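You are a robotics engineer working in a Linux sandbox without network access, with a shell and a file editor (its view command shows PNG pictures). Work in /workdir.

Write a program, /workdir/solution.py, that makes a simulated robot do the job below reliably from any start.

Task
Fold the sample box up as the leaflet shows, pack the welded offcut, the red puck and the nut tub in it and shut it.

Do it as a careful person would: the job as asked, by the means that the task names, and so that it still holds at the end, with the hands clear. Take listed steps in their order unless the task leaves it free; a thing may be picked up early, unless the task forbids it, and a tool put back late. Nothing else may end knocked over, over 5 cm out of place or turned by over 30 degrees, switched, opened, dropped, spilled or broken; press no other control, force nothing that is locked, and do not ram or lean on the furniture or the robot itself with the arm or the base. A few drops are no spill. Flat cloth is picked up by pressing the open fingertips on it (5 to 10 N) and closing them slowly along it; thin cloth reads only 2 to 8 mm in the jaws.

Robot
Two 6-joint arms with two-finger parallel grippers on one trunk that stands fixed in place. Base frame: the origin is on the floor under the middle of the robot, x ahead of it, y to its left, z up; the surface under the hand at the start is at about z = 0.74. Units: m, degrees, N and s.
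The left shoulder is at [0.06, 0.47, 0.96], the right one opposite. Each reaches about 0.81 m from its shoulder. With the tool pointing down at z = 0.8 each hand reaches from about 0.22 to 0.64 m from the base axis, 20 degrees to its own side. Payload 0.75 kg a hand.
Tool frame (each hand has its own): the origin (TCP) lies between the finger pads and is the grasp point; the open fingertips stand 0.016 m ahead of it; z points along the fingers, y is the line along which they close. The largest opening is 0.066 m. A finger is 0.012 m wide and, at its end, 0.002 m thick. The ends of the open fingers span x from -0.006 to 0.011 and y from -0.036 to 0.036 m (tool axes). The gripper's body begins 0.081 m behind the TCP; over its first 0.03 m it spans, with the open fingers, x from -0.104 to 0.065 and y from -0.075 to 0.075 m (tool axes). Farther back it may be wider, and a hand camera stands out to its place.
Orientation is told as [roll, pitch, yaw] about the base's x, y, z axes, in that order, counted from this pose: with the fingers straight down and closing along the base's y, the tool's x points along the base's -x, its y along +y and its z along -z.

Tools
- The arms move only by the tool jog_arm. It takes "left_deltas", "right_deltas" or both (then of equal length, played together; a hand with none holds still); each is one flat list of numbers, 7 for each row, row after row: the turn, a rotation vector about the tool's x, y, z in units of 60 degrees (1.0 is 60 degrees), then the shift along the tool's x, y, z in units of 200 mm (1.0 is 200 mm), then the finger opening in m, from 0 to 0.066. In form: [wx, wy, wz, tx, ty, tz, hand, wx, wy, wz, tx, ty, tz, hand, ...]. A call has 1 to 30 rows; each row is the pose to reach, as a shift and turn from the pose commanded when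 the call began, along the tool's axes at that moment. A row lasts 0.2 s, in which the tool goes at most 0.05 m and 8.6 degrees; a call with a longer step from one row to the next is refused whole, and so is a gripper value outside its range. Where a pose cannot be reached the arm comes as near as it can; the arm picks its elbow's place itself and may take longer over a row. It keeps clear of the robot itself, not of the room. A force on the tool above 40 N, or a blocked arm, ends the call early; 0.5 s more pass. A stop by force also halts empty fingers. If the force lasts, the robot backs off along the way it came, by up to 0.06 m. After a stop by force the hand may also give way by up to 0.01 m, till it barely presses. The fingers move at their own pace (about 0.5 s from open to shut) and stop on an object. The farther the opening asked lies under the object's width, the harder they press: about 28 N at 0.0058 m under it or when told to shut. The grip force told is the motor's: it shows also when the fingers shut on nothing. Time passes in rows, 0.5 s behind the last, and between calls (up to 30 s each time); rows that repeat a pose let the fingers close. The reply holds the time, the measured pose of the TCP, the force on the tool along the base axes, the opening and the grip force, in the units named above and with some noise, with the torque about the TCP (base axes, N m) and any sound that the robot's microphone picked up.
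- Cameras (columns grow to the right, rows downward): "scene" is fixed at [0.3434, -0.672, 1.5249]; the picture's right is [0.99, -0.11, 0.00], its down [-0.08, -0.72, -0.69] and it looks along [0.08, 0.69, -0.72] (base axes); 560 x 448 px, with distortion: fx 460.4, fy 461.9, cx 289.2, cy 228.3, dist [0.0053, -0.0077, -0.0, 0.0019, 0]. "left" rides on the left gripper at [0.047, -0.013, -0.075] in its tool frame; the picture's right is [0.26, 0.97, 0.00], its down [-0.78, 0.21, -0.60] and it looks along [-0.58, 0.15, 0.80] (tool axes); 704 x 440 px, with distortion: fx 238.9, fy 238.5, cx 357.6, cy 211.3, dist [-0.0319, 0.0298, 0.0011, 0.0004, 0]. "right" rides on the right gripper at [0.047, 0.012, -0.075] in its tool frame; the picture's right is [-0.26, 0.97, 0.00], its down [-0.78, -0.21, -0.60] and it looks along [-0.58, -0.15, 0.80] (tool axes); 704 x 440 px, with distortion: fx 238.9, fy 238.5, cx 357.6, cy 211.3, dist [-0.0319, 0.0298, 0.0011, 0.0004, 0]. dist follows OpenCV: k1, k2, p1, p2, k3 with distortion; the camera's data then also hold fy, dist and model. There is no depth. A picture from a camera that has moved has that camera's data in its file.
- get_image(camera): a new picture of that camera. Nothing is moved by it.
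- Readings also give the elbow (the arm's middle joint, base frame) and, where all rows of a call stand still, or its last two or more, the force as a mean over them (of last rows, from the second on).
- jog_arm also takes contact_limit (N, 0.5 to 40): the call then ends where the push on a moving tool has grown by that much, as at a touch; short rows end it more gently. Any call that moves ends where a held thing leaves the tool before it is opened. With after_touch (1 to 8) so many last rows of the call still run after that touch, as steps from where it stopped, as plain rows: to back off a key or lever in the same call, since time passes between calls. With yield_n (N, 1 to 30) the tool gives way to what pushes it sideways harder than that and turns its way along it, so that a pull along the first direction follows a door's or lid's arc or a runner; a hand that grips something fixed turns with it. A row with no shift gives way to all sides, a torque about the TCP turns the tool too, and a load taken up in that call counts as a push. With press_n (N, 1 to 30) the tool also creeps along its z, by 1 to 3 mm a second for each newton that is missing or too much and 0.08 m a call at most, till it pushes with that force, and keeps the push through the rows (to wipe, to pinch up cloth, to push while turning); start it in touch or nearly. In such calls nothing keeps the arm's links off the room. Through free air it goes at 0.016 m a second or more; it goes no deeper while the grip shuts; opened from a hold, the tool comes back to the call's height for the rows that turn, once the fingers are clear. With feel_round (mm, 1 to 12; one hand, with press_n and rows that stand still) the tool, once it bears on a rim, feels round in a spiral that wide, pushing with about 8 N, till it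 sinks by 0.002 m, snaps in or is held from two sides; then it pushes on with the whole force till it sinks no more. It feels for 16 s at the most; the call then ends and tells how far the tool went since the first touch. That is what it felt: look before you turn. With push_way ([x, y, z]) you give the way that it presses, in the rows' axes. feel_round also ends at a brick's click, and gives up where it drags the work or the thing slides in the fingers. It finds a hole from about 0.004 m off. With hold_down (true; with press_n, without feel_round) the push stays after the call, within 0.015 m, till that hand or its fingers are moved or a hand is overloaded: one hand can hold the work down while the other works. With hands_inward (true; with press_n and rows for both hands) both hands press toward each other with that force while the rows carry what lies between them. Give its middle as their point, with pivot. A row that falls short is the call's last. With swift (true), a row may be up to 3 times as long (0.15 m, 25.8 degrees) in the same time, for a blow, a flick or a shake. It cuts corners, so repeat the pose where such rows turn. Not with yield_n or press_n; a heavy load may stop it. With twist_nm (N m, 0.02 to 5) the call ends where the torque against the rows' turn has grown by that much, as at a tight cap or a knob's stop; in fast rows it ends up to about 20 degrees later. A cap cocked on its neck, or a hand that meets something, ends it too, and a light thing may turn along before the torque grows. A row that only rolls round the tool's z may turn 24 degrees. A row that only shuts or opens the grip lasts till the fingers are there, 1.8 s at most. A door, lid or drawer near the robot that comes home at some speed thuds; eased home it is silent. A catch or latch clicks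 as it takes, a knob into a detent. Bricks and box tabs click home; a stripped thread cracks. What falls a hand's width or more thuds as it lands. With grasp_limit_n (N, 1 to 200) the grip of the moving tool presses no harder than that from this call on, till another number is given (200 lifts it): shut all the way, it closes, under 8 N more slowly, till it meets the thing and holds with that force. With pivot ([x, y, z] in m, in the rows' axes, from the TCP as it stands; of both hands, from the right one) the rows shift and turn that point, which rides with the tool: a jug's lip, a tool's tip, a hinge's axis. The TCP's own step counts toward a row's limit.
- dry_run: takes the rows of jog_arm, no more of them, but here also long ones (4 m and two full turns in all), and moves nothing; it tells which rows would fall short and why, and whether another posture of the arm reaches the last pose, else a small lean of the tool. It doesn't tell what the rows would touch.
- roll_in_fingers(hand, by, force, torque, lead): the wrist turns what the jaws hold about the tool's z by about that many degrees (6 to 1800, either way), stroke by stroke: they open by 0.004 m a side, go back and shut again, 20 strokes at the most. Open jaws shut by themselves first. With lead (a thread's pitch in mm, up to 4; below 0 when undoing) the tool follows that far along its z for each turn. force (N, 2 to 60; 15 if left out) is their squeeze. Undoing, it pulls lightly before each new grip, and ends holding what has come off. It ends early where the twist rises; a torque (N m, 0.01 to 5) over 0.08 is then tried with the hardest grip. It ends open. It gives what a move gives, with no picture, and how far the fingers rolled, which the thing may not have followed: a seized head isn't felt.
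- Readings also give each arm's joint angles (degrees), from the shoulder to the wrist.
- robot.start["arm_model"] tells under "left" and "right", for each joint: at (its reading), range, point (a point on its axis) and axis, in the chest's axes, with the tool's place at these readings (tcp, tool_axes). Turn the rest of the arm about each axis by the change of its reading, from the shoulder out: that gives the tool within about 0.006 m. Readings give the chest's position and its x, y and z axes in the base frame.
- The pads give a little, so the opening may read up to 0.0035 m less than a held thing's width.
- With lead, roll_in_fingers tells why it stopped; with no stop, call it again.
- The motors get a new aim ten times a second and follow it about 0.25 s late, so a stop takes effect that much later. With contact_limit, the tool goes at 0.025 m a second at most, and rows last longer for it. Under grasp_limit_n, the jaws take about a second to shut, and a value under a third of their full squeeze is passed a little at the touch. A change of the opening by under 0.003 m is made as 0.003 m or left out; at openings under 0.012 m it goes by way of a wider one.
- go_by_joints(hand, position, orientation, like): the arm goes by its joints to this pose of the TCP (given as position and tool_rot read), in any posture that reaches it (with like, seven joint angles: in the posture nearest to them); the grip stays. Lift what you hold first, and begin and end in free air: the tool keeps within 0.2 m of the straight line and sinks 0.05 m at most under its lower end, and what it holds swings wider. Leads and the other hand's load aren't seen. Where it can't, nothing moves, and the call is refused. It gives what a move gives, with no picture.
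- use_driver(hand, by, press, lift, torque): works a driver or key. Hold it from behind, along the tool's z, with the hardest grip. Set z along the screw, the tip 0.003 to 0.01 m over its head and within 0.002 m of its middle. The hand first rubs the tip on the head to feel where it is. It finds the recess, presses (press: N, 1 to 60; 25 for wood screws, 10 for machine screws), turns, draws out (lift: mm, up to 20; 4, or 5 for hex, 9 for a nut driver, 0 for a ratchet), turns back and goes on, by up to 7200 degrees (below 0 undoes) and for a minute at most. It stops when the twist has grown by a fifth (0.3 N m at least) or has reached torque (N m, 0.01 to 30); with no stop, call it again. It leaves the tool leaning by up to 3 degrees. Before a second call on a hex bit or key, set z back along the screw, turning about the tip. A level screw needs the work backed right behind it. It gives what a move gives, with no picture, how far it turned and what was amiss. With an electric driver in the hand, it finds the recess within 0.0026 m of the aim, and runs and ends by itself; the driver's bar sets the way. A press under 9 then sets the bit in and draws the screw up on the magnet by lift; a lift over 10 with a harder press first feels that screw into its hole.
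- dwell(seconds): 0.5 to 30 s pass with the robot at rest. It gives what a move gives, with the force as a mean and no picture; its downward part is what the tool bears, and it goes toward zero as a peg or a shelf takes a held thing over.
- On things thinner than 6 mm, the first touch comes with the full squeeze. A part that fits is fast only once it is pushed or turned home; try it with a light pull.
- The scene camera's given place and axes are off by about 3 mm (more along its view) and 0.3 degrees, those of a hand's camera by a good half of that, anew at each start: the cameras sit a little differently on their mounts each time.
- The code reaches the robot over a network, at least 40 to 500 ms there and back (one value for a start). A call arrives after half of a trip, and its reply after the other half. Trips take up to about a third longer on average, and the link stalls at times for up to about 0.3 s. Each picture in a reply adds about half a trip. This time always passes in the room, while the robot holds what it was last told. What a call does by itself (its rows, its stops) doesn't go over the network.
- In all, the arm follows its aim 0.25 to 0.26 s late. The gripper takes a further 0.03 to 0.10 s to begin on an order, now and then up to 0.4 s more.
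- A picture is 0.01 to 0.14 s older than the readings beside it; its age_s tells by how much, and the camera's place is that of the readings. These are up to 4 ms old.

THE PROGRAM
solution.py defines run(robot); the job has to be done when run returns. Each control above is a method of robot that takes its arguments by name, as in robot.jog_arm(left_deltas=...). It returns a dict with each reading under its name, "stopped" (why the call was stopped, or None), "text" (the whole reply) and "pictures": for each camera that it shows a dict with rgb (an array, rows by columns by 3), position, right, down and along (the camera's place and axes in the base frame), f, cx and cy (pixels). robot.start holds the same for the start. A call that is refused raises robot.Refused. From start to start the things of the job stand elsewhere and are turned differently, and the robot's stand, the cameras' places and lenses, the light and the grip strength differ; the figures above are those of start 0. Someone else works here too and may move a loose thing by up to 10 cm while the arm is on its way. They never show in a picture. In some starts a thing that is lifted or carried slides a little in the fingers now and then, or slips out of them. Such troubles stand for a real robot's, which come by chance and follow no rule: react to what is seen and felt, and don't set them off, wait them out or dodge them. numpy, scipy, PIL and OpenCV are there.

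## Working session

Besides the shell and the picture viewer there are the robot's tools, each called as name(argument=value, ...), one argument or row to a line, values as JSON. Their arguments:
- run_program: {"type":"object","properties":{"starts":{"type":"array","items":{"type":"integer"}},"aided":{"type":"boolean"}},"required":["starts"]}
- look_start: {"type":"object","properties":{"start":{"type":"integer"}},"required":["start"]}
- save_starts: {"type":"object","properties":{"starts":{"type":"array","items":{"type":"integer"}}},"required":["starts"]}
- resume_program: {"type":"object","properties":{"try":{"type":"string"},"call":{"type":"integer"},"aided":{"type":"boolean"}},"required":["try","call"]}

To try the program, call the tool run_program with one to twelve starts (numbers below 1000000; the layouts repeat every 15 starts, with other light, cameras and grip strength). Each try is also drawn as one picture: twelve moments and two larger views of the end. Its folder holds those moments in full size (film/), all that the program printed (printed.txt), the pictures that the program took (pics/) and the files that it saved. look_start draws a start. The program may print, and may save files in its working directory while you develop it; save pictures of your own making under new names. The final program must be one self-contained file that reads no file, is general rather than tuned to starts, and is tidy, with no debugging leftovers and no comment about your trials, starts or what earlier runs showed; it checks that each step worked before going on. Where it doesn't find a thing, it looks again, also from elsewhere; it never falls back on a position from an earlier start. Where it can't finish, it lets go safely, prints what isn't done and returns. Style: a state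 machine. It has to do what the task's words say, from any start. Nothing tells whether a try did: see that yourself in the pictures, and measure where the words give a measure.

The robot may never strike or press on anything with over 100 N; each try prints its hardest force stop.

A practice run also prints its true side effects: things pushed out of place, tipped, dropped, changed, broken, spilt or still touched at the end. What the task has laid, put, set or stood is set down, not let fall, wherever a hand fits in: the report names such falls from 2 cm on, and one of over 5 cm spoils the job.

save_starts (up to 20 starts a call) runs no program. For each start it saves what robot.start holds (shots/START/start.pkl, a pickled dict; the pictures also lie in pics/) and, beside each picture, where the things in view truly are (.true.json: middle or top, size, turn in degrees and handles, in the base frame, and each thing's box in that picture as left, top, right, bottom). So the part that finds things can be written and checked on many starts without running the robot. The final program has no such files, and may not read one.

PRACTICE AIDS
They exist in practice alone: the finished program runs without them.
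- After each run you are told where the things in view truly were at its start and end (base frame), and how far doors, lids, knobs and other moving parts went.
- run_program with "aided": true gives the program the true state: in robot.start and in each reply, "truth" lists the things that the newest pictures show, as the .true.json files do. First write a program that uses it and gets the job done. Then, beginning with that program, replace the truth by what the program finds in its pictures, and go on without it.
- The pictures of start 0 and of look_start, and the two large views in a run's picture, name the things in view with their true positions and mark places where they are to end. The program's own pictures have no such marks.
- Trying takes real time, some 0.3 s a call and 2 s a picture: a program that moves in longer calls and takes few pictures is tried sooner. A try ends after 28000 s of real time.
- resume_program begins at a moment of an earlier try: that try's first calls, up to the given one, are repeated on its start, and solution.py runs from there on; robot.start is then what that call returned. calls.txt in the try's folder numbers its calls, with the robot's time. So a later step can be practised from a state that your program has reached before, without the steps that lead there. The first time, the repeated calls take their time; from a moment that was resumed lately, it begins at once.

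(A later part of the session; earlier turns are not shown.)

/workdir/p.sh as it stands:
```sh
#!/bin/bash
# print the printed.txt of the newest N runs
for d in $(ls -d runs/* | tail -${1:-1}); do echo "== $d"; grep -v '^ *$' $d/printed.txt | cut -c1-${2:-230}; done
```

```bash
cd /workdir; ./p.sh 1 130 | grep -v -e pinned -e pushed -e pinched -e pressed
```

```text
== runs/056_start13
   straddle left [  0. 204.   0.] 0 -1
[450] stroke to 79: flap=76 |l e[0 2 1] o46.3 F[-5 23 26]
[452] rest: flap=40 |l e[ 0 -1  0] o66.0 F[  1 -12  -7]
   straddle left [  0. 204.   0.] 0 -1
[461] stroke to 105: flap=116 |l e[ 1  1 -1] o27.8 F[-4 22 22]
[463] rest: flap=59 box[410 -51 742  26] |l e[ 0 -1  1] o66.0 F[  2 -13  -6]
   saved 464
   straddle left [ 79.5 160.    0. ] 0 1
[471] stroke to 176: W+=172 |l e[2 1 0] o15.2 F[-1  5 14]
[473] rest: W+=91 |l e[1 0 0] o66.0 F[-1  2 -6]
   saved 474
[483] carried: box[411   1 741   0] |r e[-1  1  3] o58.1 F[-1 -1 -7]
   saved 483
   straddle left [-79.5 160.    0. ] -10 1
[490] stroke to 176: W-=172 |l e[-2  0  0] o14.8 F[ 3 -2 19]
[492] rest: W-=93 |l e[-1  0 -1] o65.5 F[ 8 -8 -6]
   saved 493
   tuck ('back ear', -1) left 24 [ 50.  -22.    4.1] [ 1.4  1.6 -9.8]
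[510] ear: BE-=94
   saved 510
   tuck ('back ear', 1) left 18 [-50.  -22.    4.1] [ 1.8  1.1 -9.8]
[526] ear: BE+=93(89) box[411  -3 741  -1]
   saved 526
[535] carried: BE+=93(89) box[409 -22 741  -7] |r e[1 2 4] o58.0 F[ 0  0 -7]
   saved 535
   bend back left [-79.5 175.    8.4] [-0.  -5.  -8.7] pin [40.  2.  5.] [ 2.1  3.1 -9.3] 22.097867096557458
[545] swung: back=19 lid=3 |l e[-1 -2 -1] o1.8 F[-9  7 -2] |r e[-1 -1  0] o0.0 F[ 2  2 12]
[546] swung: back=39 lid=6 |l e[-2 -1 -3] o1.8 F[-12  13  -3] |r e[-1 -1  0] o0.0 F[ 2  3 13]
[547] swung: back=53 |l e[-1  0 -2] o1.8 F[-14  18   0] |r e[-1 -1  0] o0.0 F[ 2  2 13]
[553] bent: back=21 lid=1
   saved 553
```

```bash
cd /workdir; wc -l dev/*.py
```

```text
    71 dev/aid.py
    23 dev/ba.py
    55 dev/ba2.py
    95 dev/bot.py
    26 dev/cam.py
   718 dev/core.py
    16 dev/dry.py
    52 dev/fing.py
    18 dev/fing2.py
    40 dev/flat.py
     9 dev/head.py
    26 dev/kin.py
    13 dev/lg.py
    12 dev/lg2.py
    71 dev/lib.py
    27 dev/m1.py
    34 dev/m2.py
     8 dev/m3.py
    11 dev/m4.py
    10 dev/m5.py
    12 dev/m6.py
    38 dev/mock.py
    10 dev/mont.py
    31 dev/roll.py
   496 dev/steps.py
   236 dev/steps_old.py
     9 dev/t1.py
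    11 dev/t2.py
    22 dev/t3.py
    16 dev/t4.py
  2216 total
```

```bash
cd /workdir; cat dev/core.py
```

```text
import cv2
import numpy as np
from scipy.ndimage import map_coordinates
from scipy.optimize import least_squares
from scipy.spatial.distance import cdist
from scipy.spatial.transform import Rotation

# Lengths are in millimetres, angles in degrees and forces in newtons throughout.

HANDS = ('left', 'right')
X, Y, Z = np.eye(3)
TABLE = 740.0


def vec(*v):
    return np.array(v, float)


def unit(v):
    return np.asarray(v, float) / np.linalg.norm(v)


def rot(v):
    """Rotation matrix of a rotation vector."""
    return cv2.Rodrigues(np.radians(np.asarray(v, float)))[0]


def rotvec(R):
    return Rotation.from_matrix(R).as_rotvec(degrees=True)


def sin(a):
    return np.sin(np.radians(a))


def cos(a):
    return np.cos(np.radians(a))


def atan2(y, x):
    return np.degrees(np.arctan2(y, x))


def acos(c):
    return np.degrees(np.arccos(np.clip(c, -1, 1)))


def wrap(a):
    return (a + 180) % 360 - 180


def orthonormal(M):
    u, _, vt = np.linalg.svd(np.asarray(M, float))
    return u @ vt


def frame(z, y):
    """Tool axes with the fingers along z, closing as nearly along y as can be."""
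    z = unit(z)
    y = unit(y - z * (z @ y))
    return np.c_[np.cross(y, z), y, z]


# ---------------------------------------------------------------- arm kinematics

SHOULDER = {'left': vec(60, 470, 960), 'right': vec(60, -470, 960)}
JOINT_SIGN = {'left': -1.0, 'right': 1.0}
UPPER_ARM, ELBOW_BEND, FOREARM, WRIST_TO_TCP = np.hypot(300, 60), atan2(60, 300), 300.0, 199.7
FLANGE = np.array([[0, 0, 1.0], [0, 1, 0], [-1, 0, 0]])
FINGERS_DOWN = np.diag([-1.0, 1.0, -1.0])
JOINT_RANGE = np.array([[-175, 175], [-104, 70], [2, 178], [-175, 175], [-105, 126], [-175, 175]])
EASY_RANGE = np.array([[-160, 160], [-96, 62], [10, 170], [-125, 125], [8, 118], [-145, 145]])
JOINT_STIFFNESS = 1000 * np.radians(vec(48, 280, 280, 78, 40, 10))   # N mm a degree


def forward(hand, q):
    """TCP, tool axes, and the Jacobian (shift and turn of the TCP for a degree of each joint)."""
    s = JOINT_SIGN[hand]
    waist = rot(Z * s * q[0])
    elbow = SHOULDER[hand] + waist @ rot(Y * (q[1] + ELBOW_BEND)) @ Z * UPPER_ARM
    forearm = waist @ rot(Y * (q[1] + q[2] - 90))
    wrist = elbow + forearm @ X * FOREARM
    rolled = forearm @ rot(X * s * q[3])
    R = rolled @ rot(Y * q[4]) @ rot(X * s * q[5]) @ FLANGE
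    p = wrist + WRIST_TO_TCP * R[:, 2]
    axes = np.array([s * Z, waist @ Y, waist @ Y, s * forearm @ X, rolled @ Y, s * R[:, 2]])
    arms = p - np.array([SHOULDER[hand], SHOULDER[hand], elbow, wrist, wrist, wrist])
    return p, R, np.r_[np.radians(np.cross(axes, arms)).T, axes.T]


def inverse(hand, p, R, near=None):
    s = JOINT_SIGN[hand]
    w = p - WRIST_TO_TCP * R[:, 2] - SHOULDER[hand]
    d = np.linalg.norm(w)
    waist = atan2(w[1], w[0])
    shoulder = atan2(np.hypot(w[0], w[1]), w[2]) - ELBOW_BEND \
        - acos((UPPER_ARM ** 2 + d * d - FOREARM ** 2) / (2 * UPPER_ARM * d))
    elbow = acos((d * d - UPPER_ARM ** 2 - FOREARM ** 2) / (2 * UPPER_ARM * FOREARM)) + ELBOW_BEND
    M = (rot(Z * waist) @ rot(Y * (shoulder + elbow - 90))).T @ R @ FLANGE.T
    q = vec(s * waist, shoulder, elbow, s * atan2(M[1, 0], -M[2, 0]), acos(M[0, 0]), s * atan2(M[0, 1], M[0, 2]))
    flipped = np.r_[q[:3], wrap(q[3] + 180), -q[4], wrap(q[5] + 180)]
    return flipped if near is not None and abs(flipped - near).sum() < abs(q - near).sum() else q


def stretch(hand, p, R):
    """Distance from the shoulder to the wrist."""
    return np.linalg.norm(p - WRIST_TO_TCP * R[:, 2] - SHOULDER[hand])


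def servo_lag(q):
    """How far each joint rests from its command: a sag, and half the width of its friction band."""
    reach = UPPER_ARM * sin(q[1] + ELBOW_BEND) + FOREARM * sin(q[1] + q[2])
    lowering, raising = 0.22, 1.65 + (reach - 380) * 0.005
    return vec(0, (raising + lowering) / 2, 0.42, 0, 0.1, 0), vec(0.08, (raising - lowering) / 2, 0.55, 0.2, 0.25, 0.15)


# ---------------------------------------------------------------- the box

CARD = 3.0


class Panel:
    """A piece of the blank. Box axes: from the middle of the base, y toward the lid, z up from the table."""

    def __init__(self, parent, pivot, axis, outline):
        self.parent, self.axis = parent, np.asarray(axis, float)
        self.pivot = vec(*pivot, CARD / 2)
        self.outline = np.array(outline, float)


def whole(half):
    return half + [(-x, y) for x, y in half[::-1]]


def lay_out_blank():
    panels = {
        'base': Panel(None, (0, 0), Z, whole([(84, -59.2), (84, 59)])),
        'front': Panel('base', (0, -59.2), -X, whole([(84, -59.2), (85.5, -64), (85.5, -96.4)])),
        'top': Panel('front', (0, -96.4), -X, whole([(81.2, -96.4), (81.2, -103.1)])),
        'inner': Panel('top', (0, -103.1), -X, whole([(81.2, -103.1), (78.4, -138), (63, -138), (61.6, -141),
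                                                      (30, -141), (28.6, -138)])),
        'back': Panel('base', (0, 59), X, whole([(84, 59), (84, 96)])),
        'lid': Panel('back', (0, 96), X, whole([(79.7, 96), (79.7, 204)])),
        'flap': Panel('lid', (0, 204), X, whole([(74.5, 204), (63.3, 232.7)])),
    }
    for s in (1, -1):
        def mirrored(points):
            return [(s * x, y) for x, y in points]
        panels['side', s] = Panel('base', (84 * s, 0), -s * Y, mirrored([(84, -56.2), (120.9, -56.2), (120.9, 56.2), (84, 56.2)]))
        panels['front ear', s] = Panel(('side', s), (0, -55.7), -X, mirrored([(87, -56.2), (87, -103), (109, -103), (119, -83), (119, -56.2)]))
        panels['back ear', s] = Panel(('side', s), (0, 55.7), X, mirrored([(87, 56.2), (87, 100.1), (109, 100.1), (119, 80.2), (119, 56.2)]))
        panels['wing', s] = Panel('lid', (79.5 * s, 0), -s * Y, mirrored([(79.7, 197.5), (108.4, 186.5), (108.4, 134.6), (102.8, 122.9), (96.9, 113.7),
                                                                          (91.2, 107.7), (85.2, 103.8), (79.7, 102.7)]))
    return panels


PANELS = lay_out_blank()
NAMES = list(PANELS)
HINGES = NAMES[1:]


def chain(name):
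    return [] if name == 'base' else chain(PANELS[name].parent) + [name]


def place_panels(angles, origin=np.zeros(3), axes=np.eye(3)):
    """Rotation and shift that take each panel from the flat blank to its place."""
    placed = {'base': (axes, origin)}
    for name in HINGES:
        panel = PANELS[name]
        R, t = placed[panel.parent]
        turn = rot(panel.axis * angles.get(name, 0.0))
        placed[name] = (R @ turn, t + R @ (panel.pivot - turn @ panel.pivot))
    return placed


def inside(outline, points):
    a, b = outline, np.roll(outline, -1, 0)
    x, y = points[:, :1], points[:, 1:2]
    crossing = a[:, 0] + (y - a[:, 1]) * (b[:, 0] - a[:, 0]) / (b[:, 1] - a[:, 1] + 1e-12)
    return (((a[:, 1] > y) != (b[:, 1] > y)) & (x < crossing)).sum(1) % 2 == 1


def sample_edges(step=4.0):
    """Points along the panels' edges: panel number, place on the blank, outward normal, and whether it is a crease."""
    rows = []
    for number, panel in enumerate(PANELS.values()):
        for a, b in zip(panel.outline, np.roll(panel.outline, -1, 0)):
            length = np.linalg.norm(b - a)
            if length < 8:
                continue
            normal = vec(b[1] - a[1], a[0] - b[0]) / length
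            if inside(panel.outline, ((a + b) / 2 + normal)[None])[0]:
                normal = -normal
            for share in np.linspace(2.5 / length, 1 - 2.5 / length, max(2, int(length / step))):
                point = a + (b - a) * share
                crease = any(inside(other.outline, (point + 0.5 * normal)[None])[0] for other in PANELS.values())
                rows.append((number, *point, CARD / 2, *normal, 0, crease))
    rows = np.array(rows)
    return rows[:, 0].astype(int), rows[:, 1:4], rows[:, 4:7], rows[:, 7] > 0


EDGE_PANEL, EDGE_POINT, EDGE_NORMAL, EDGE_IS_CREASE = sample_edges()


def cast(placed, eye, targets):
    """For each ray from the eye to a target and each panel: at what share of the way the ray meets it (inf if never)."""
    hits = np.full((len(targets), len(NAMES)), np.inf)
    for number, name in enumerate(NAMES):
        R, t = placed[name]
        start = (eye - t) @ R
        ways = (targets - eye) @ R
        for level in (CARD, 0.0) if start[2] < CARD / 2 else (0.0, CARD):
            share = (level - start[2]) / (ways[:, 2] + 1e-12)
            met = (share > 0) & inside(PANELS[name].outline, start[:2] + share[:, None] * ways[:, :2])
            hits[met, number] = share[met]
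    return hits


# ---------------------------------------------------------------- cameras

MOUNT = {
    'left': (vec(47, -12.5, -75), orthonormal([[0.2574, -0.7752, -0.5769], [0.9663, 0.2064, 0.1537], [0, -0.597, 0.8022]])),
    'right': (vec(47, 12.5, -75), orthonormal([[-0.2554, -0.7753, -0.5777], [0.9668, -0.2052, -0.152], [0, -0.5973, 0.802]])),
}
TIP = vec(3.5, 0, 16.4)   # middle of the closed fingertips, in tool axes


class View:
    """A picture, with the lens and the place of its camera."""

    def __init__(self, picture):
        self.rgb = np.asarray(picture['rgb'], np.float32)
        self.eye = 1000 * np.array(picture['position'], float)
        self.axes = orthonormal(np.array([picture['right'], picture['down'], picture['along']]).T)
        self.K = np.array([[picture['f'], 0, picture['cx']], [0, picture.get('fy', picture['f']), picture['cy']], [0, 0, 1.0]])
        self.dist = np.array(picture.get('dist', np.zeros(5)), float)

    def project(self, points):
        c = (points - self.eye) @ self.axes
        depth = np.maximum(c[..., 2], 0.1)
        x, y = c[..., 0] / depth, c[..., 1] / depth
        k1, k2, p1, p2, k3 = self.dist
        r2 = np.minimum(x * x + y * y, 6)
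        gain = 1 + r2 * (k1 + r2 * (k2 + r2 * k3))
        u = x * gain + 2 * p1 * x * y + p2 * (r2 + 2 * x * x)
        v = y * gain + p1 * (r2 + 2 * y * y) + 2 * p2 * x * y
        return np.stack([self.K[0, 0] * u + self.K[0, 2], self.K[1, 1] * v + self.K[1, 2]], -1)

    def rays(self, pixels):
        flat = cv2.undistortPointsIter(np.asarray(pixels, float).reshape(-1, 1, 2), self.K, self.dist, None, None, (3, 30, 1e-9))
        return np.c_[flat.reshape(-1, 2), np.ones(len(flat))] @ self.axes.T

    def on_level(self, pixels, z):
        rays = self.rays(pixels)
        return self.eye + rays * ((z - self.eye[2]) / rays[:, 2])[:, None]

    def colours(self, pixels):
        at = [pixels[..., 1], pixels[..., 0]]
        return np.stack([map_coordinates(self.rgb[..., k], at, order=1) for k in range(3)], -1)

    def normals(self, points, along, outward):
        """Pixels of points on edges, and the edges' outward normals in the picture."""
        pixels = self.project(points)
        tangent = self.project(points + 0.1 * along) - pixels
        normal = np.c_[tangent[:, 1], -tangent[:, 0]] / (np.linalg.norm(tangent, axis=1)[:, None] + 1e-9)
        return pixels, normal * np.sign(((self.project(points + 0.1 * outward) - pixels) * normal).sum(1))[:, None]

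    def find_steps(self, pixels, normals, reach, accept):
        """How far along each normal the nearest strong step in colour lies that `accept` allows (nan if none)."""
        half = 5
        offsets = np.arange(-np.ceil(reach.max()) - half / 2, np.ceil(reach.max()) + half / 2 + 0.1, 0.5)
        across = np.c_[normals[:, 1], -normals[:, 0]][:, None]
        line = pixels[:, None] + offsets[None, :, None] * normals[:, None]
        colour = sum(self.colours(line + k * across) for k in (-1, 0, 1)) / 3
        within, beyond = colour[:, :-2 * half], colour[:, 2 * half:]
        middle = offsets[half:-half]
        strength = np.linalg.norm(colour[:, half + 2:2 - half] - colour[:, half - 2:-half - 2], axis=-1)
        peak = np.zeros(strength.shape, bool)
        peak[:, 1:-1] = (strength[:, 1:-1] >= strength[:, :-2]) & (strength[:, 1:-1] >= strength[:, 2:])
        allowed = peak & accept(within, beyond) & (abs(middle) <= reach[:, None]) & (strength > 7)
        score = np.where(allowed, np.minimum(strength, 40) * (1.3 - abs(middle) / reach[:, None]), 0)
        best, rows = np.clip(score.argmax(1), 1, len(middle) - 2), np.arange(len(pixels))
        a, b, c = (strength[rows, best + k] for k in (-1, 0, 1))
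        found = middle[best] + 0.25 * (a - c) / np.minimum(a - 2 * b + c, -1e-6)
        return np.where(score.max(1) > 0, found, np.nan)


def is_dark(c):
    return c.max(-1) < 62


def is_card(c):
    r, g, b = c[..., 0], c[..., 1], c[..., 2]
    return (r > 1.05 * g) & (r < 1.5 * g) & (b < 0.9 * g) & (b > 0.45 * g) & (r > 55)


def is_green(c):
    return (c[..., 1] > 1.17 * c[..., 0]) & (c[..., 1] > c[..., 2]) & (c[..., 1] > 30)


def finger_lines(opening):
    """Points, directions and outward sides of the edges that the hand's camera sees of its fingers."""
    rows = []
    for s in (1, -1):
        gap = opening / 2
        rows += [(x, s * gap, 16.5, *X, *Z) for x in np.linspace(0, 7, 8)]
        rows += [(-1.35 - 0.359 * d, s * (gap + 0.098 * d), 16.56 - d, 0.359, -0.098 * s, 1, *-X) for d in np.linspace(3, 42, 14)]
        rows += [(8.23 + 0.213 * d, s * (gap + 2.76 + 0.395 * d), 16.56 - d, 0.213, 0.395 * s, -1, *X) for d in np.linspace(3, 25, 12)]
    rows = np.array(rows)
    return rows[:, :3], rows[:, 3:6], rows[:, 6:]


def calibrate_mount(hand, picture, opening):
    """Where the camera sits on the hand, told by the outline of the open fingers."""
    view = View(picture)
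    points, along, outward = finger_lines(opening)

    def seat(x):
        view.eye, view.axes = MOUNT[hand][0] + x[:3], rot(x[3:]) @ MOUNT[hand][1]

    x = np.zeros(6)
    for reach, scale in ((11, 3), (4, 1), (2, 0.3)):
        seat(x)
        pixels, normals = view.normals(points, along, outward)
        steps = view.find_steps(pixels, normals, np.full(len(points), reach),
                                lambda a, b: (a.max(-1) < 80) & (b.max(-1) > a.max(-1) + 25))
        seen = np.isfinite(steps)

        def misfit(x):
            seat(x)
            return np.r_[(((view.project(points) - pixels) * normals).sum(1) - steps)[seen], 0.2 * x[:3], 3 * x[3:]]
        x = least_squares(misfit, x, loss='soft_l1', f_scale=scale).x
    seat(x)
    return view.eye, view.axes


# ---------------------------------------------------------------- what is known of the box and the arms

POSE, ANGLES = slice(0, 6), slice(6, 6 + len(HINGES))
ARM = {'left': slice(21, 30), 'right': slice(30, 39)}
SCENE, JITTER, STATE_SIZE = slice(39, 45), slice(45, 51), 51
SLOT = {name: ANGLES.start + k for k, name in enumerate(HINGES)}


class Belief:
    """Gaussian estimate of the box's pose, its hinge angles, the arms' joint offsets and the scene camera's seat."""

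    def __init__(self):
        self.x = np.zeros(STATE_SIZE)
        self.x[2] = TABLE
        spread = np.full(STATE_SIZE, 0.02)
        spread[SCENE] = [4, 4, 4, 0.35, 0.35, 0.35]
        for hand in HANDS:
            spread[ARM[hand]] = [0.8, 0.8, 0.8, 2, 1.5, 2.5, 3, 3, 3]
        self.cov = np.diag(spread ** 2)
< truncated lines 357-427 >
...):
        """The box's edges that the view should show: pixels, normals, their change with the state, and whether card lies behind."""
        placed = self.placed()
        R = np.array([placed[name][0] for name in NAMES])[EDGE_PANEL]
        t = np.array([placed[name][1] for name in NAMES])[EDGE_PANEL]
        points = np.einsum('nij,nj->ni', R, EDGE_POINT) + t
        outward, up = np.einsum('nij,nj->ni', R, EDGE_NORMAL), R[:, :, 2]
        along = np.cross(up, outward)
        _, normals = view.normals(points, along, outward)
        lean = ((view.project(points + up) - view.project(points)) * normals).sum(1)
        points = points + up * np.sign(lean)[:, None] * CARD / 2
        pixels = view.project(points)
        gradient = np.stack([((view.project(points + 0.05 * e) - pixels) * normals).sum(1) / 0.05 for e in np.eye(3)], 1)
        scale = np.linalg.norm(gradient, axis=1) + 1e-9
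        height, width = view.rgb.shape[:2]
        shown = (pixels.min(1) > 5) & (pixels[:, 0] < width - 6) & (pixels[:, 1] < height - 6) \
            & ((points - view.eye) @ view.axes[:, 2] > 25)
        sideways = gradient / scale[:, None] ** 2
        distance = np.linalg.norm(points - view.eye, axis=1)
        shown &= (1 - cast(placed, view.eye, points + 0.5 * sideways).min(1)) * distance < 2.5
        behind = np.minimum(cast(placed, view.eye, points + 1.5 * sideways).min(1), cast(placed, view.eye, points + 4 * sideways).min(1))
        on_card = np.isfinite(behind)
        shown &= ~on_card | ((behind - 1) * distance > 5)

        def turning(pivot):
            return np.radians(np.cross(points - pivot, gradient))
        change = -np.c_[gradient, turning(view.eye)] @ camera_change
        change[:, POSE] += np.c_[gradient, turning(self.origin)]
        for name in HINGES:
            R, t = placed[name]
            moved = np.isin(EDGE_PANEL, [k for k, other in enumerate(NAMES) if name in chain(other)])
            change[:, SLOT[name]] = moved * (turning(R @ PANELS[name].pivot + t) @ (R @ PANELS[name].axis))
        return np.nonzero(shown)[0], pixels[shown], normals[shown], change[shown], on_card[shown]

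    def absorb(self, view, camera, given):
        """Fit the estimate to the edges in a view. Returns the edge points that fit, and those that were looked for."""
        self.reset(JITTER, 0, [0.4, 0.4, 0.4, 0.06, 0.06, 0.06])
        prior, information = self.x.copy(), np.linalg.inv(self.cov)
        fitting = index = np.zeros(0, int)
        for limit, tolerance in ((30, 6), (18, 3), (10, 1.5), (5, 0.8), (3, 0.5), (2, 0.4)):
            index, pixels, normals, change, on_card = self.edges(view, self.seat(view, camera, given))
            if len(index) < 8:
                break
            reach = np.clip(3 * np.sqrt(((change @ self.cov) * change).sum(1)), 2, limit)
            steps = view.find_steps(pixels, normals, reach, lambda a, b: is_card(a) & np.where(
                on_card[:, None], is_card(b), ~is_card(b) & (is_green(b) | ~is_dark(b))))
            seen = np.isfinite(steps)
            H, steps, noise = change[seen], steps[seen], np.where(on_card[seen], 2.5, 1.0) * (0.6 + tolerance)
            update = np.zeros(STATE_SIZE)
            for easing in (3, 1.5, 1, 1):
                weight = 1 / (1 + ((steps - H @ update) / (tolerance * easing)) ** 2) / noise ** 2
                total = information + H.T @ (weight[:, None] * H)
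                update = np.linalg.solve(total, H.T @ (weight * steps) + information @ (prior - self.x))
            self.x += update
            fitting = index[seen][abs(steps - H @ update) < 1]
        else:
            self.cov = np.linalg.inv(total)
        self.seat(view, camera, given)
        return fitting, index

    def support(self, view, camera, given, name, angle):
        """How well a view bears out that a crease stands near an angle."""
        trial = self.copy()
        trial.expect(name, angle, 7)
        moved = [k for k, other in enumerate(NAMES) if name in chain(other)]
        fitting, sought = (np.isin(EDGE_PANEL[index], moved).sum() for index in trial.absorb(view, camera, given))
        return fitting / (sought + 8)


# ---------------------------------------------------------------- moving the arms

OPEN = 66.0
MOST_LEAD = vec(3, 0.7, 0.7, 1.5, 1.5, 1)


class Trouble(Exception):
    """A move or a step did not go as planned."""


class Aim:
    """What a hand is to do: its TCP, tool axes, finger opening, and the force it puts on what it touches."""

    def __init__(self, p, R, opening, push=(0, 0, 0)):
        self.p, self.R, self.opening, self.push = np.asarray(p, float), R, opening, np.asarray(push, float)

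    @staticmethod
    def tip(point, R, opening, finger=0, push=(0, 0, 0)):
        """With the end of one finger (+1 or -1), or the middle between both (0), at a point."""
        return Aim(point - R @ (TIP + Y * finger * opening / 2), R, opening, push)

    def fingertip(self, finger=0):
        return self.p + self.R @ (TIP + Y * finger * self.opening / 2)

    def but(self, shift=(0, 0, 0), opening=None, push=None):
        return Aim(self.p + shift, self.R, self.opening if opening is None else opening, self.push if push is None else push)

    def toward(self, other, share):
        def mix(a, b):
            return a + (b - a) * share
        return Aim(mix(self.p, other.p), self.R @ rot(share * rotvec(self.R.T @ other.R)),
                   mix(self.opening, other.opening), mix(self.push, other.push))


class Arm:
    def __init__(self, hand, reply):
        self.hand = hand
        self.read(reply)
        self.wanted = self.q.copy()                    # joint readings aimed at
        self.sent = self.q - servo_lag(self.q)[0]      # joint angles of the last command
        self.way = np.zeros(6)                         # which way each joint last went
        self.aimed_opening, self.push = min(self.opening, OPEN), np.zeros(3)
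        self.resting = self.q.copy()                   # `wanted`, without the part that makes the push
        self.lead = np.zeros(6)                        # added to the command to overcome a load

    def read(self, reply):
        hand = self.hand
        R = Rotation.from_euler('xyz', reply[hand + '_tool_rot'], degrees=True).as_matrix() @ FINGERS_DOWN
        self.q = inverse(hand, 1000 * np.array(reply[hand + '_position']), R, np.delete(reply[hand + '_joint angles'], 2))
        self.opening, self.grip = 1000 * reply[hand + '_opening'], reply[hand + '_grasp_force']
        self.force = np.array(reply[hand + '_force'])

    def rows(self, belief, aims):
        """jog_arm rows for the aims, led so as to make up for the joints' sag and friction."""
        start, axes, _ = forward(self.hand, self.sent)
        rows = []
        for aim in aims:
            self.resting = q = belief.joints(self.hand, aim.p, aim.R, self.resting)
            q = q + forward(self.hand, q)[2][:3].T @ aim.push / np.radians(1) / JOINT_STIFFNESS
            self.way = np.clip(self.way + (q - self.wanted) / 0.15, -1, 1)
            sag, band = servo_lag(q)
            self.wanted, self.sent = q, q + self.lead - sag + band * self.way * max(0, 1 - np.linalg.norm(aim.push) / 14)
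            self.aimed_opening, self.push = aim.opening, aim.push
            p, R, _ = forward(self.hand, self.sent)
            rows += [*rotvec(axes.T @ R) / 60, *(p - start) @ axes / 200, np.clip(aim.opening, 0, OPEN) / 1000]
        return [float(v) for v in rows]

    def settle(self):
        """In free air the readings tell where the command really lies."""
        sag, band = servo_lag(self.q)
        middle = self.q - sag
        self.sent = np.where(abs(self.way) > 0.99, middle + band * self.way,
                             np.clip(self.sent, middle - 1.3 * band, middle + 1.3 * band))
        self.wanted = self.q.copy()

    def lean_in(self, gain=0.9):
        """Lead the command by what a load has held the joints back."""
        self.lead = np.clip(self.lead + gain * (self.resting - self.q), -MOST_LEAD, MOST_LEAD)

    def halt(self):
        self.sent, self.wanted, self.resting = self.q.copy(), self.q.copy(), self.q.copy()
        self.way, self.push, self.lead = np.zeros(6), np.zeros(3), np.zeros(6)


class Body:
    """The robot: moves its hands to aims given in true places, and keeps the belief up to date with its pictures."""

    def __init__(self, robot):
        self.robot = robot
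        self.arms = {hand: Arm(hand, robot.start) for hand in HANDS}
        self.belief = Belief()

    def call(self, control, **arguments):
        reply = getattr(self.robot, control)(**arguments)
        if 'left_position' in reply:
            for arm in self.arms.values():
                arm.read(reply)
        return reply

    def aim(self, hand):
        arm = self.arms[hand]
        return Aim(*self.belief.tool(hand, arm.resting)[:2], arm.aimed_opening, arm.push)

    def actual(self, hand):
        arm = self.arms[hand]
        return Aim(*self.belief.tool(hand, arm.q)[:2], arm.opening)

    def move(self, paths, step=25.0, turn=6.0, stay=0, free=False, **options):
        """Take each hand through its list of aims (of equal length), at most `step` mm and `turn` degrees a row."""
        paths = {hand: [self.aim(hand)] + list(path) for hand, path in paths.items()}
        if free:
            for hand in paths:
                self.arms[hand].lead = np.zeros(6)
        aims = {hand: [] for hand in paths}
        for k in range(1, len(next(iter(paths.values())))):
            pairs = {hand: (path[k - 1], path[k]) for hand, path in paths.items()}
            count = int(np.ceil(max(max(np.linalg.norm(b.p - a.p) / step, np.linalg.norm(rotvec(a.R.T @ b.R)) / turn,
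                                        np.linalg.norm(b.push - a.push) / 4, 0.5) for a, b in pairs.values()) - 1e-6))
            for hand, (a, b) in pairs.items():
                aims[hand] += [a.toward(b, (i + 1) / count) for i in range(count)]
        for hand, row in aims.items():
            row += row[-1:] * stay
            for aim in row:
                if not reachable(hand, aim):
                    raise Trouble(f'the {hand} hand cannot reach {aim.p.round()}')
        for first in range(0, len(row), 30):
            deltas = {hand + '_deltas': self.arms[hand].rows(self.belief, aims[hand][first:first + 30]) for hand in aims}
            reply = self.call('jog_arm', **deltas, **options)
            if reply['stopped']:
                for arm in self.arms.values():
                    arm.halt()
                raise Trouble(reply['stopped'])
        if free:
            for hand in aims:
                self.arms[hand].settle()
        return reply

    def miss(self, hand):
        return np.linalg.norm(self.actual(hand).p - self.aim(hand).p)

    def reach(self, goals, within=1.5, **options):
        """Move through free air, and correct until the hands are there."""
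        for _ in range(3):
            self.move({hand: [goal] for hand, goal in goals.items()}, free=True, **options)
            goals = {hand: goal for hand, goal in goals.items() if self.miss(hand) > within}
            if not goals:
                break

    def shove(self, paths, **options):
        """Move against a light load, and make up for how far the hands were held back."""
        self.move(paths, **options)
        for hand in paths:
            self.arms[hand].lean_in()

    def picture(self, camera):
        return self.call('get_image', camera=camera)['pictures'][camera]

    def look(self, camera, name=None, guesses=()):
        """Bring the belief up to date with a picture; a crease's angle is sought from each of the guesses."""
        view = View(self.picture(camera))
        given = (view.eye, view.axes) if camera == 'scene' else self.arms[camera].q
        if name:
            self.belief.expect(name, max(guesses, key=lambda guess: self.belief.support(view, camera, given, name, guess)), 7)
        view.fitting, view.sought = self.belief.absorb(view, camera, given)
        return view


def reachable(hand, aim, margin=0.0):
    q = inverse(hand, aim.p, aim.R)
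    return stretch(hand, aim.p, aim.R) < 600 - margin \
        and bool(((q > JOINT_RANGE[:, 0] + 2 + margin / 2) & (q < JOINT_RANGE[:, 1] - 2 - margin / 2)).all())


# ---------------------------------------------------------------- room for the hands

FINGER_SPHERES = np.array([(x, s * y, z, r) for x, y, z, r in (
    (-1.5, 4.3, 4, 4), (6.5, 4.3, 4, 4), (-4.5, 7.7, -10, 6), (7.5, 7.7, -10, 6), (-8, 13, -30, 9.5), (8, 13, -30, 9.5), (0, 21, -57, 19))
    for s in (1, -1)])
BODY_SPHERES = np.array([(0, y, -97, 22) for y in (-55, -28, 0, 28, 55)]
                        + [(-84, 0, -104, 29), (-48, 0, -115, 24), (48, 0, -86, 24), (0, 0, -135, 36), (0, 0, -170, 36), (0, 0, -200, 40)], float)
HAND_SPHERES = np.r_[FINGER_SPHERES, BODY_SPHERES]
JAW_SIDE = np.r_[np.sign(FINGER_SPHERES[:, 1]), np.zeros(len(BODY_SPHERES))]
GAP_WORTH = np.where(HAND_SPHERES[:, 2] > -35, 4, 2)   # the fingers are placed more surely than the wrist


def hand_spheres(aim):
    """The gripper and wrist, without the last of the fingertips, as rows of centre and radius."""
    centres = HAND_SPHERES[:, :3] + np.outer(JAW_SIDE, Y) * aim.opening / 2
    return np.c_[aim.p + centres @ aim.R.T, HAND_SPHERES[:, 3]]


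def gaps(spheres, others):
    return (cdist(spheres[:, :3], others[:, :3]) - others[:, 3]).min(1, initial=np.inf) - spheres[:, 3]


def gap_between(spheres, others):
    return gaps(spheres, others).min()


def freedom(hand, aim, obstacles):
    """The least of the margins, in mm, that an aim leaves to the arm's limits, the table, the robot's plate and obstacles."""
    margin = 590 - stretch(hand, aim.p, aim.R)
    if margin <= 0:
        return margin
    q = inverse(hand, aim.p, aim.R)
    spheres = hand_spheres(aim)
    centres, radii = spheres[:, :3], spheres[:, 3]
    to_plate = np.hypot(np.maximum(centres[:, 0] - 177, 0), np.maximum(centres[:, 2] - 830, 0)) - radii
    return min(margin, 2 * np.minimum(q - EASY_RANGE[:, 0], EASY_RANGE[:, 1] - q).min(), to_plate.min() - 18,
               3 * ((centres[:, 2] - radii)[12:].min() - TABLE - 6), (GAP_WORTH * gaps(spheres, obstacles)).min())


def tool_axes(across, lean=0.0, roll=0.0, flip=1):
    """Fingers that close along the level direction `across`, with the wrist first leaned along
    Z x across by `lean` and then rolled toward `across` by `roll`. Finger `flip` is on the side of `across`."""
    along = np.cross(Z, across)
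    return rot(along * roll) @ frame(-Z * cos(lean) - along * sin(lean), flip * across)


def touch(point, R, opening, finger=0, push=(0, 0, 0), normal=Z):
    """The aim that brings the foremost corner of a fingertip to a point of a surface with that normal."""
    corners = np.array([(x, y * s, 0) for x in (-4.8, 4.8) for y in (0, 2.6) for s in ([finger] if finger else [1, -1])]) @ R.T
    return Aim.tip(point - normal * (corners @ normal).min(), R, opening, finger, push)
```

```bash
cd /workdir; sed -n 355,430p dev/core.py
```

```text
            spread[ARM[hand]] = [0.8, 0.8, 0.8, 2, 1.5, 2.5, 3, 3, 3]
        self.cov = np.diag(spread ** 2)
        self.mount = dict(MOUNT)

    def copy(self):
        other = Belief()
        other.x, other.cov, other.mount = self.x.copy(), self.cov.copy(), self.mount
        return other

    def reset(self, index, value, spread):
        index = np.arange(STATE_SIZE)[index]
        self.x[index], self.cov[index], self.cov[:, index] = value, 0, 0
        self.cov[index, index] = np.square(spread)

    def loosen(self, shift, turn):
        """Allow for the box having slid on the table."""
        self.cov[[0, 1, 5], [0, 1, 5]] += vec(shift, shift, turn) ** 2

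    def expect(self, name, angle, spread):
        self.reset(SLOT[name], angle, spread)

    def angle(self, name):
        return self.x[SLOT[name]]

    def spread(self, name):
        return np.sqrt(self.cov[SLOT[name], SLOT[name]])

    @property
    def angles(self):
        return dict(zip(HINGES, self.x[ANGLES]))

    @property
    def origin(self):
        return self.x[:3].copy()

    @property
    def axes(self):
        return rot(vec(self.x[3], self.x[4], 0)) @ rot(Z * self.x[5])

    def to_world(self, point):
        return self.origin + np.asarray(point, float) @ self.axes.T

    def to_box(self, point):
        return (point - self.origin) @ self.axes

    def placed(self):
        return place_panels(self.angles, self.origin, self.axes)

    def tool(self, hand, q):
        offsets = self.x[ARM[hand]]
        p, R, jacobian = forward(hand, q + offsets[:6])
        return p + offsets[6:], R, jacobian

    def joints(self, hand, p, R, near=None):
        offsets = self.x[ARM[hand]]
        return inverse(hand, p - offsets[6:], R, near) - offsets[:6]

    def seat(self, view, camera, given):
        """Put the view's camera where the estimate has it. Returns how it shifts and turns with the state."""
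        change = np.zeros((6, STATE_SIZE))
        if camera == 'scene':
            view.eye, view.axes = given[0] + self.x[SCENE][:3], rot(self.x[SCENE][3:]) @ given[1]
            change[:, SCENE] = np.eye(6)
            return change
        p, R, jacobian = self.tool(camera, given)
        arm = R @ self.mount[camera][0]
        view.eye, view.axes = p + arm + self.x[JITTER][:3], rot(self.x[JITTER][3:]) @ R @ self.mount[camera][1]
        jacobian[:3] += np.radians(np.cross(jacobian[3:].T, arm)).T
        change[:, ARM[camera]] = np.c_[jacobian, np.eye(6)[:, :3]]
        change[:, JITTER] = np.eye(6)
        return change

    def edges(self, view, camera_change):
        """The box's edges that the view should show: pixels, normals, their change with the state, and whether card lies behind."""
        placed = self.placed()
        R = np.array([placed[name][0] for name in NAMES])[EDGE_PANEL]
```

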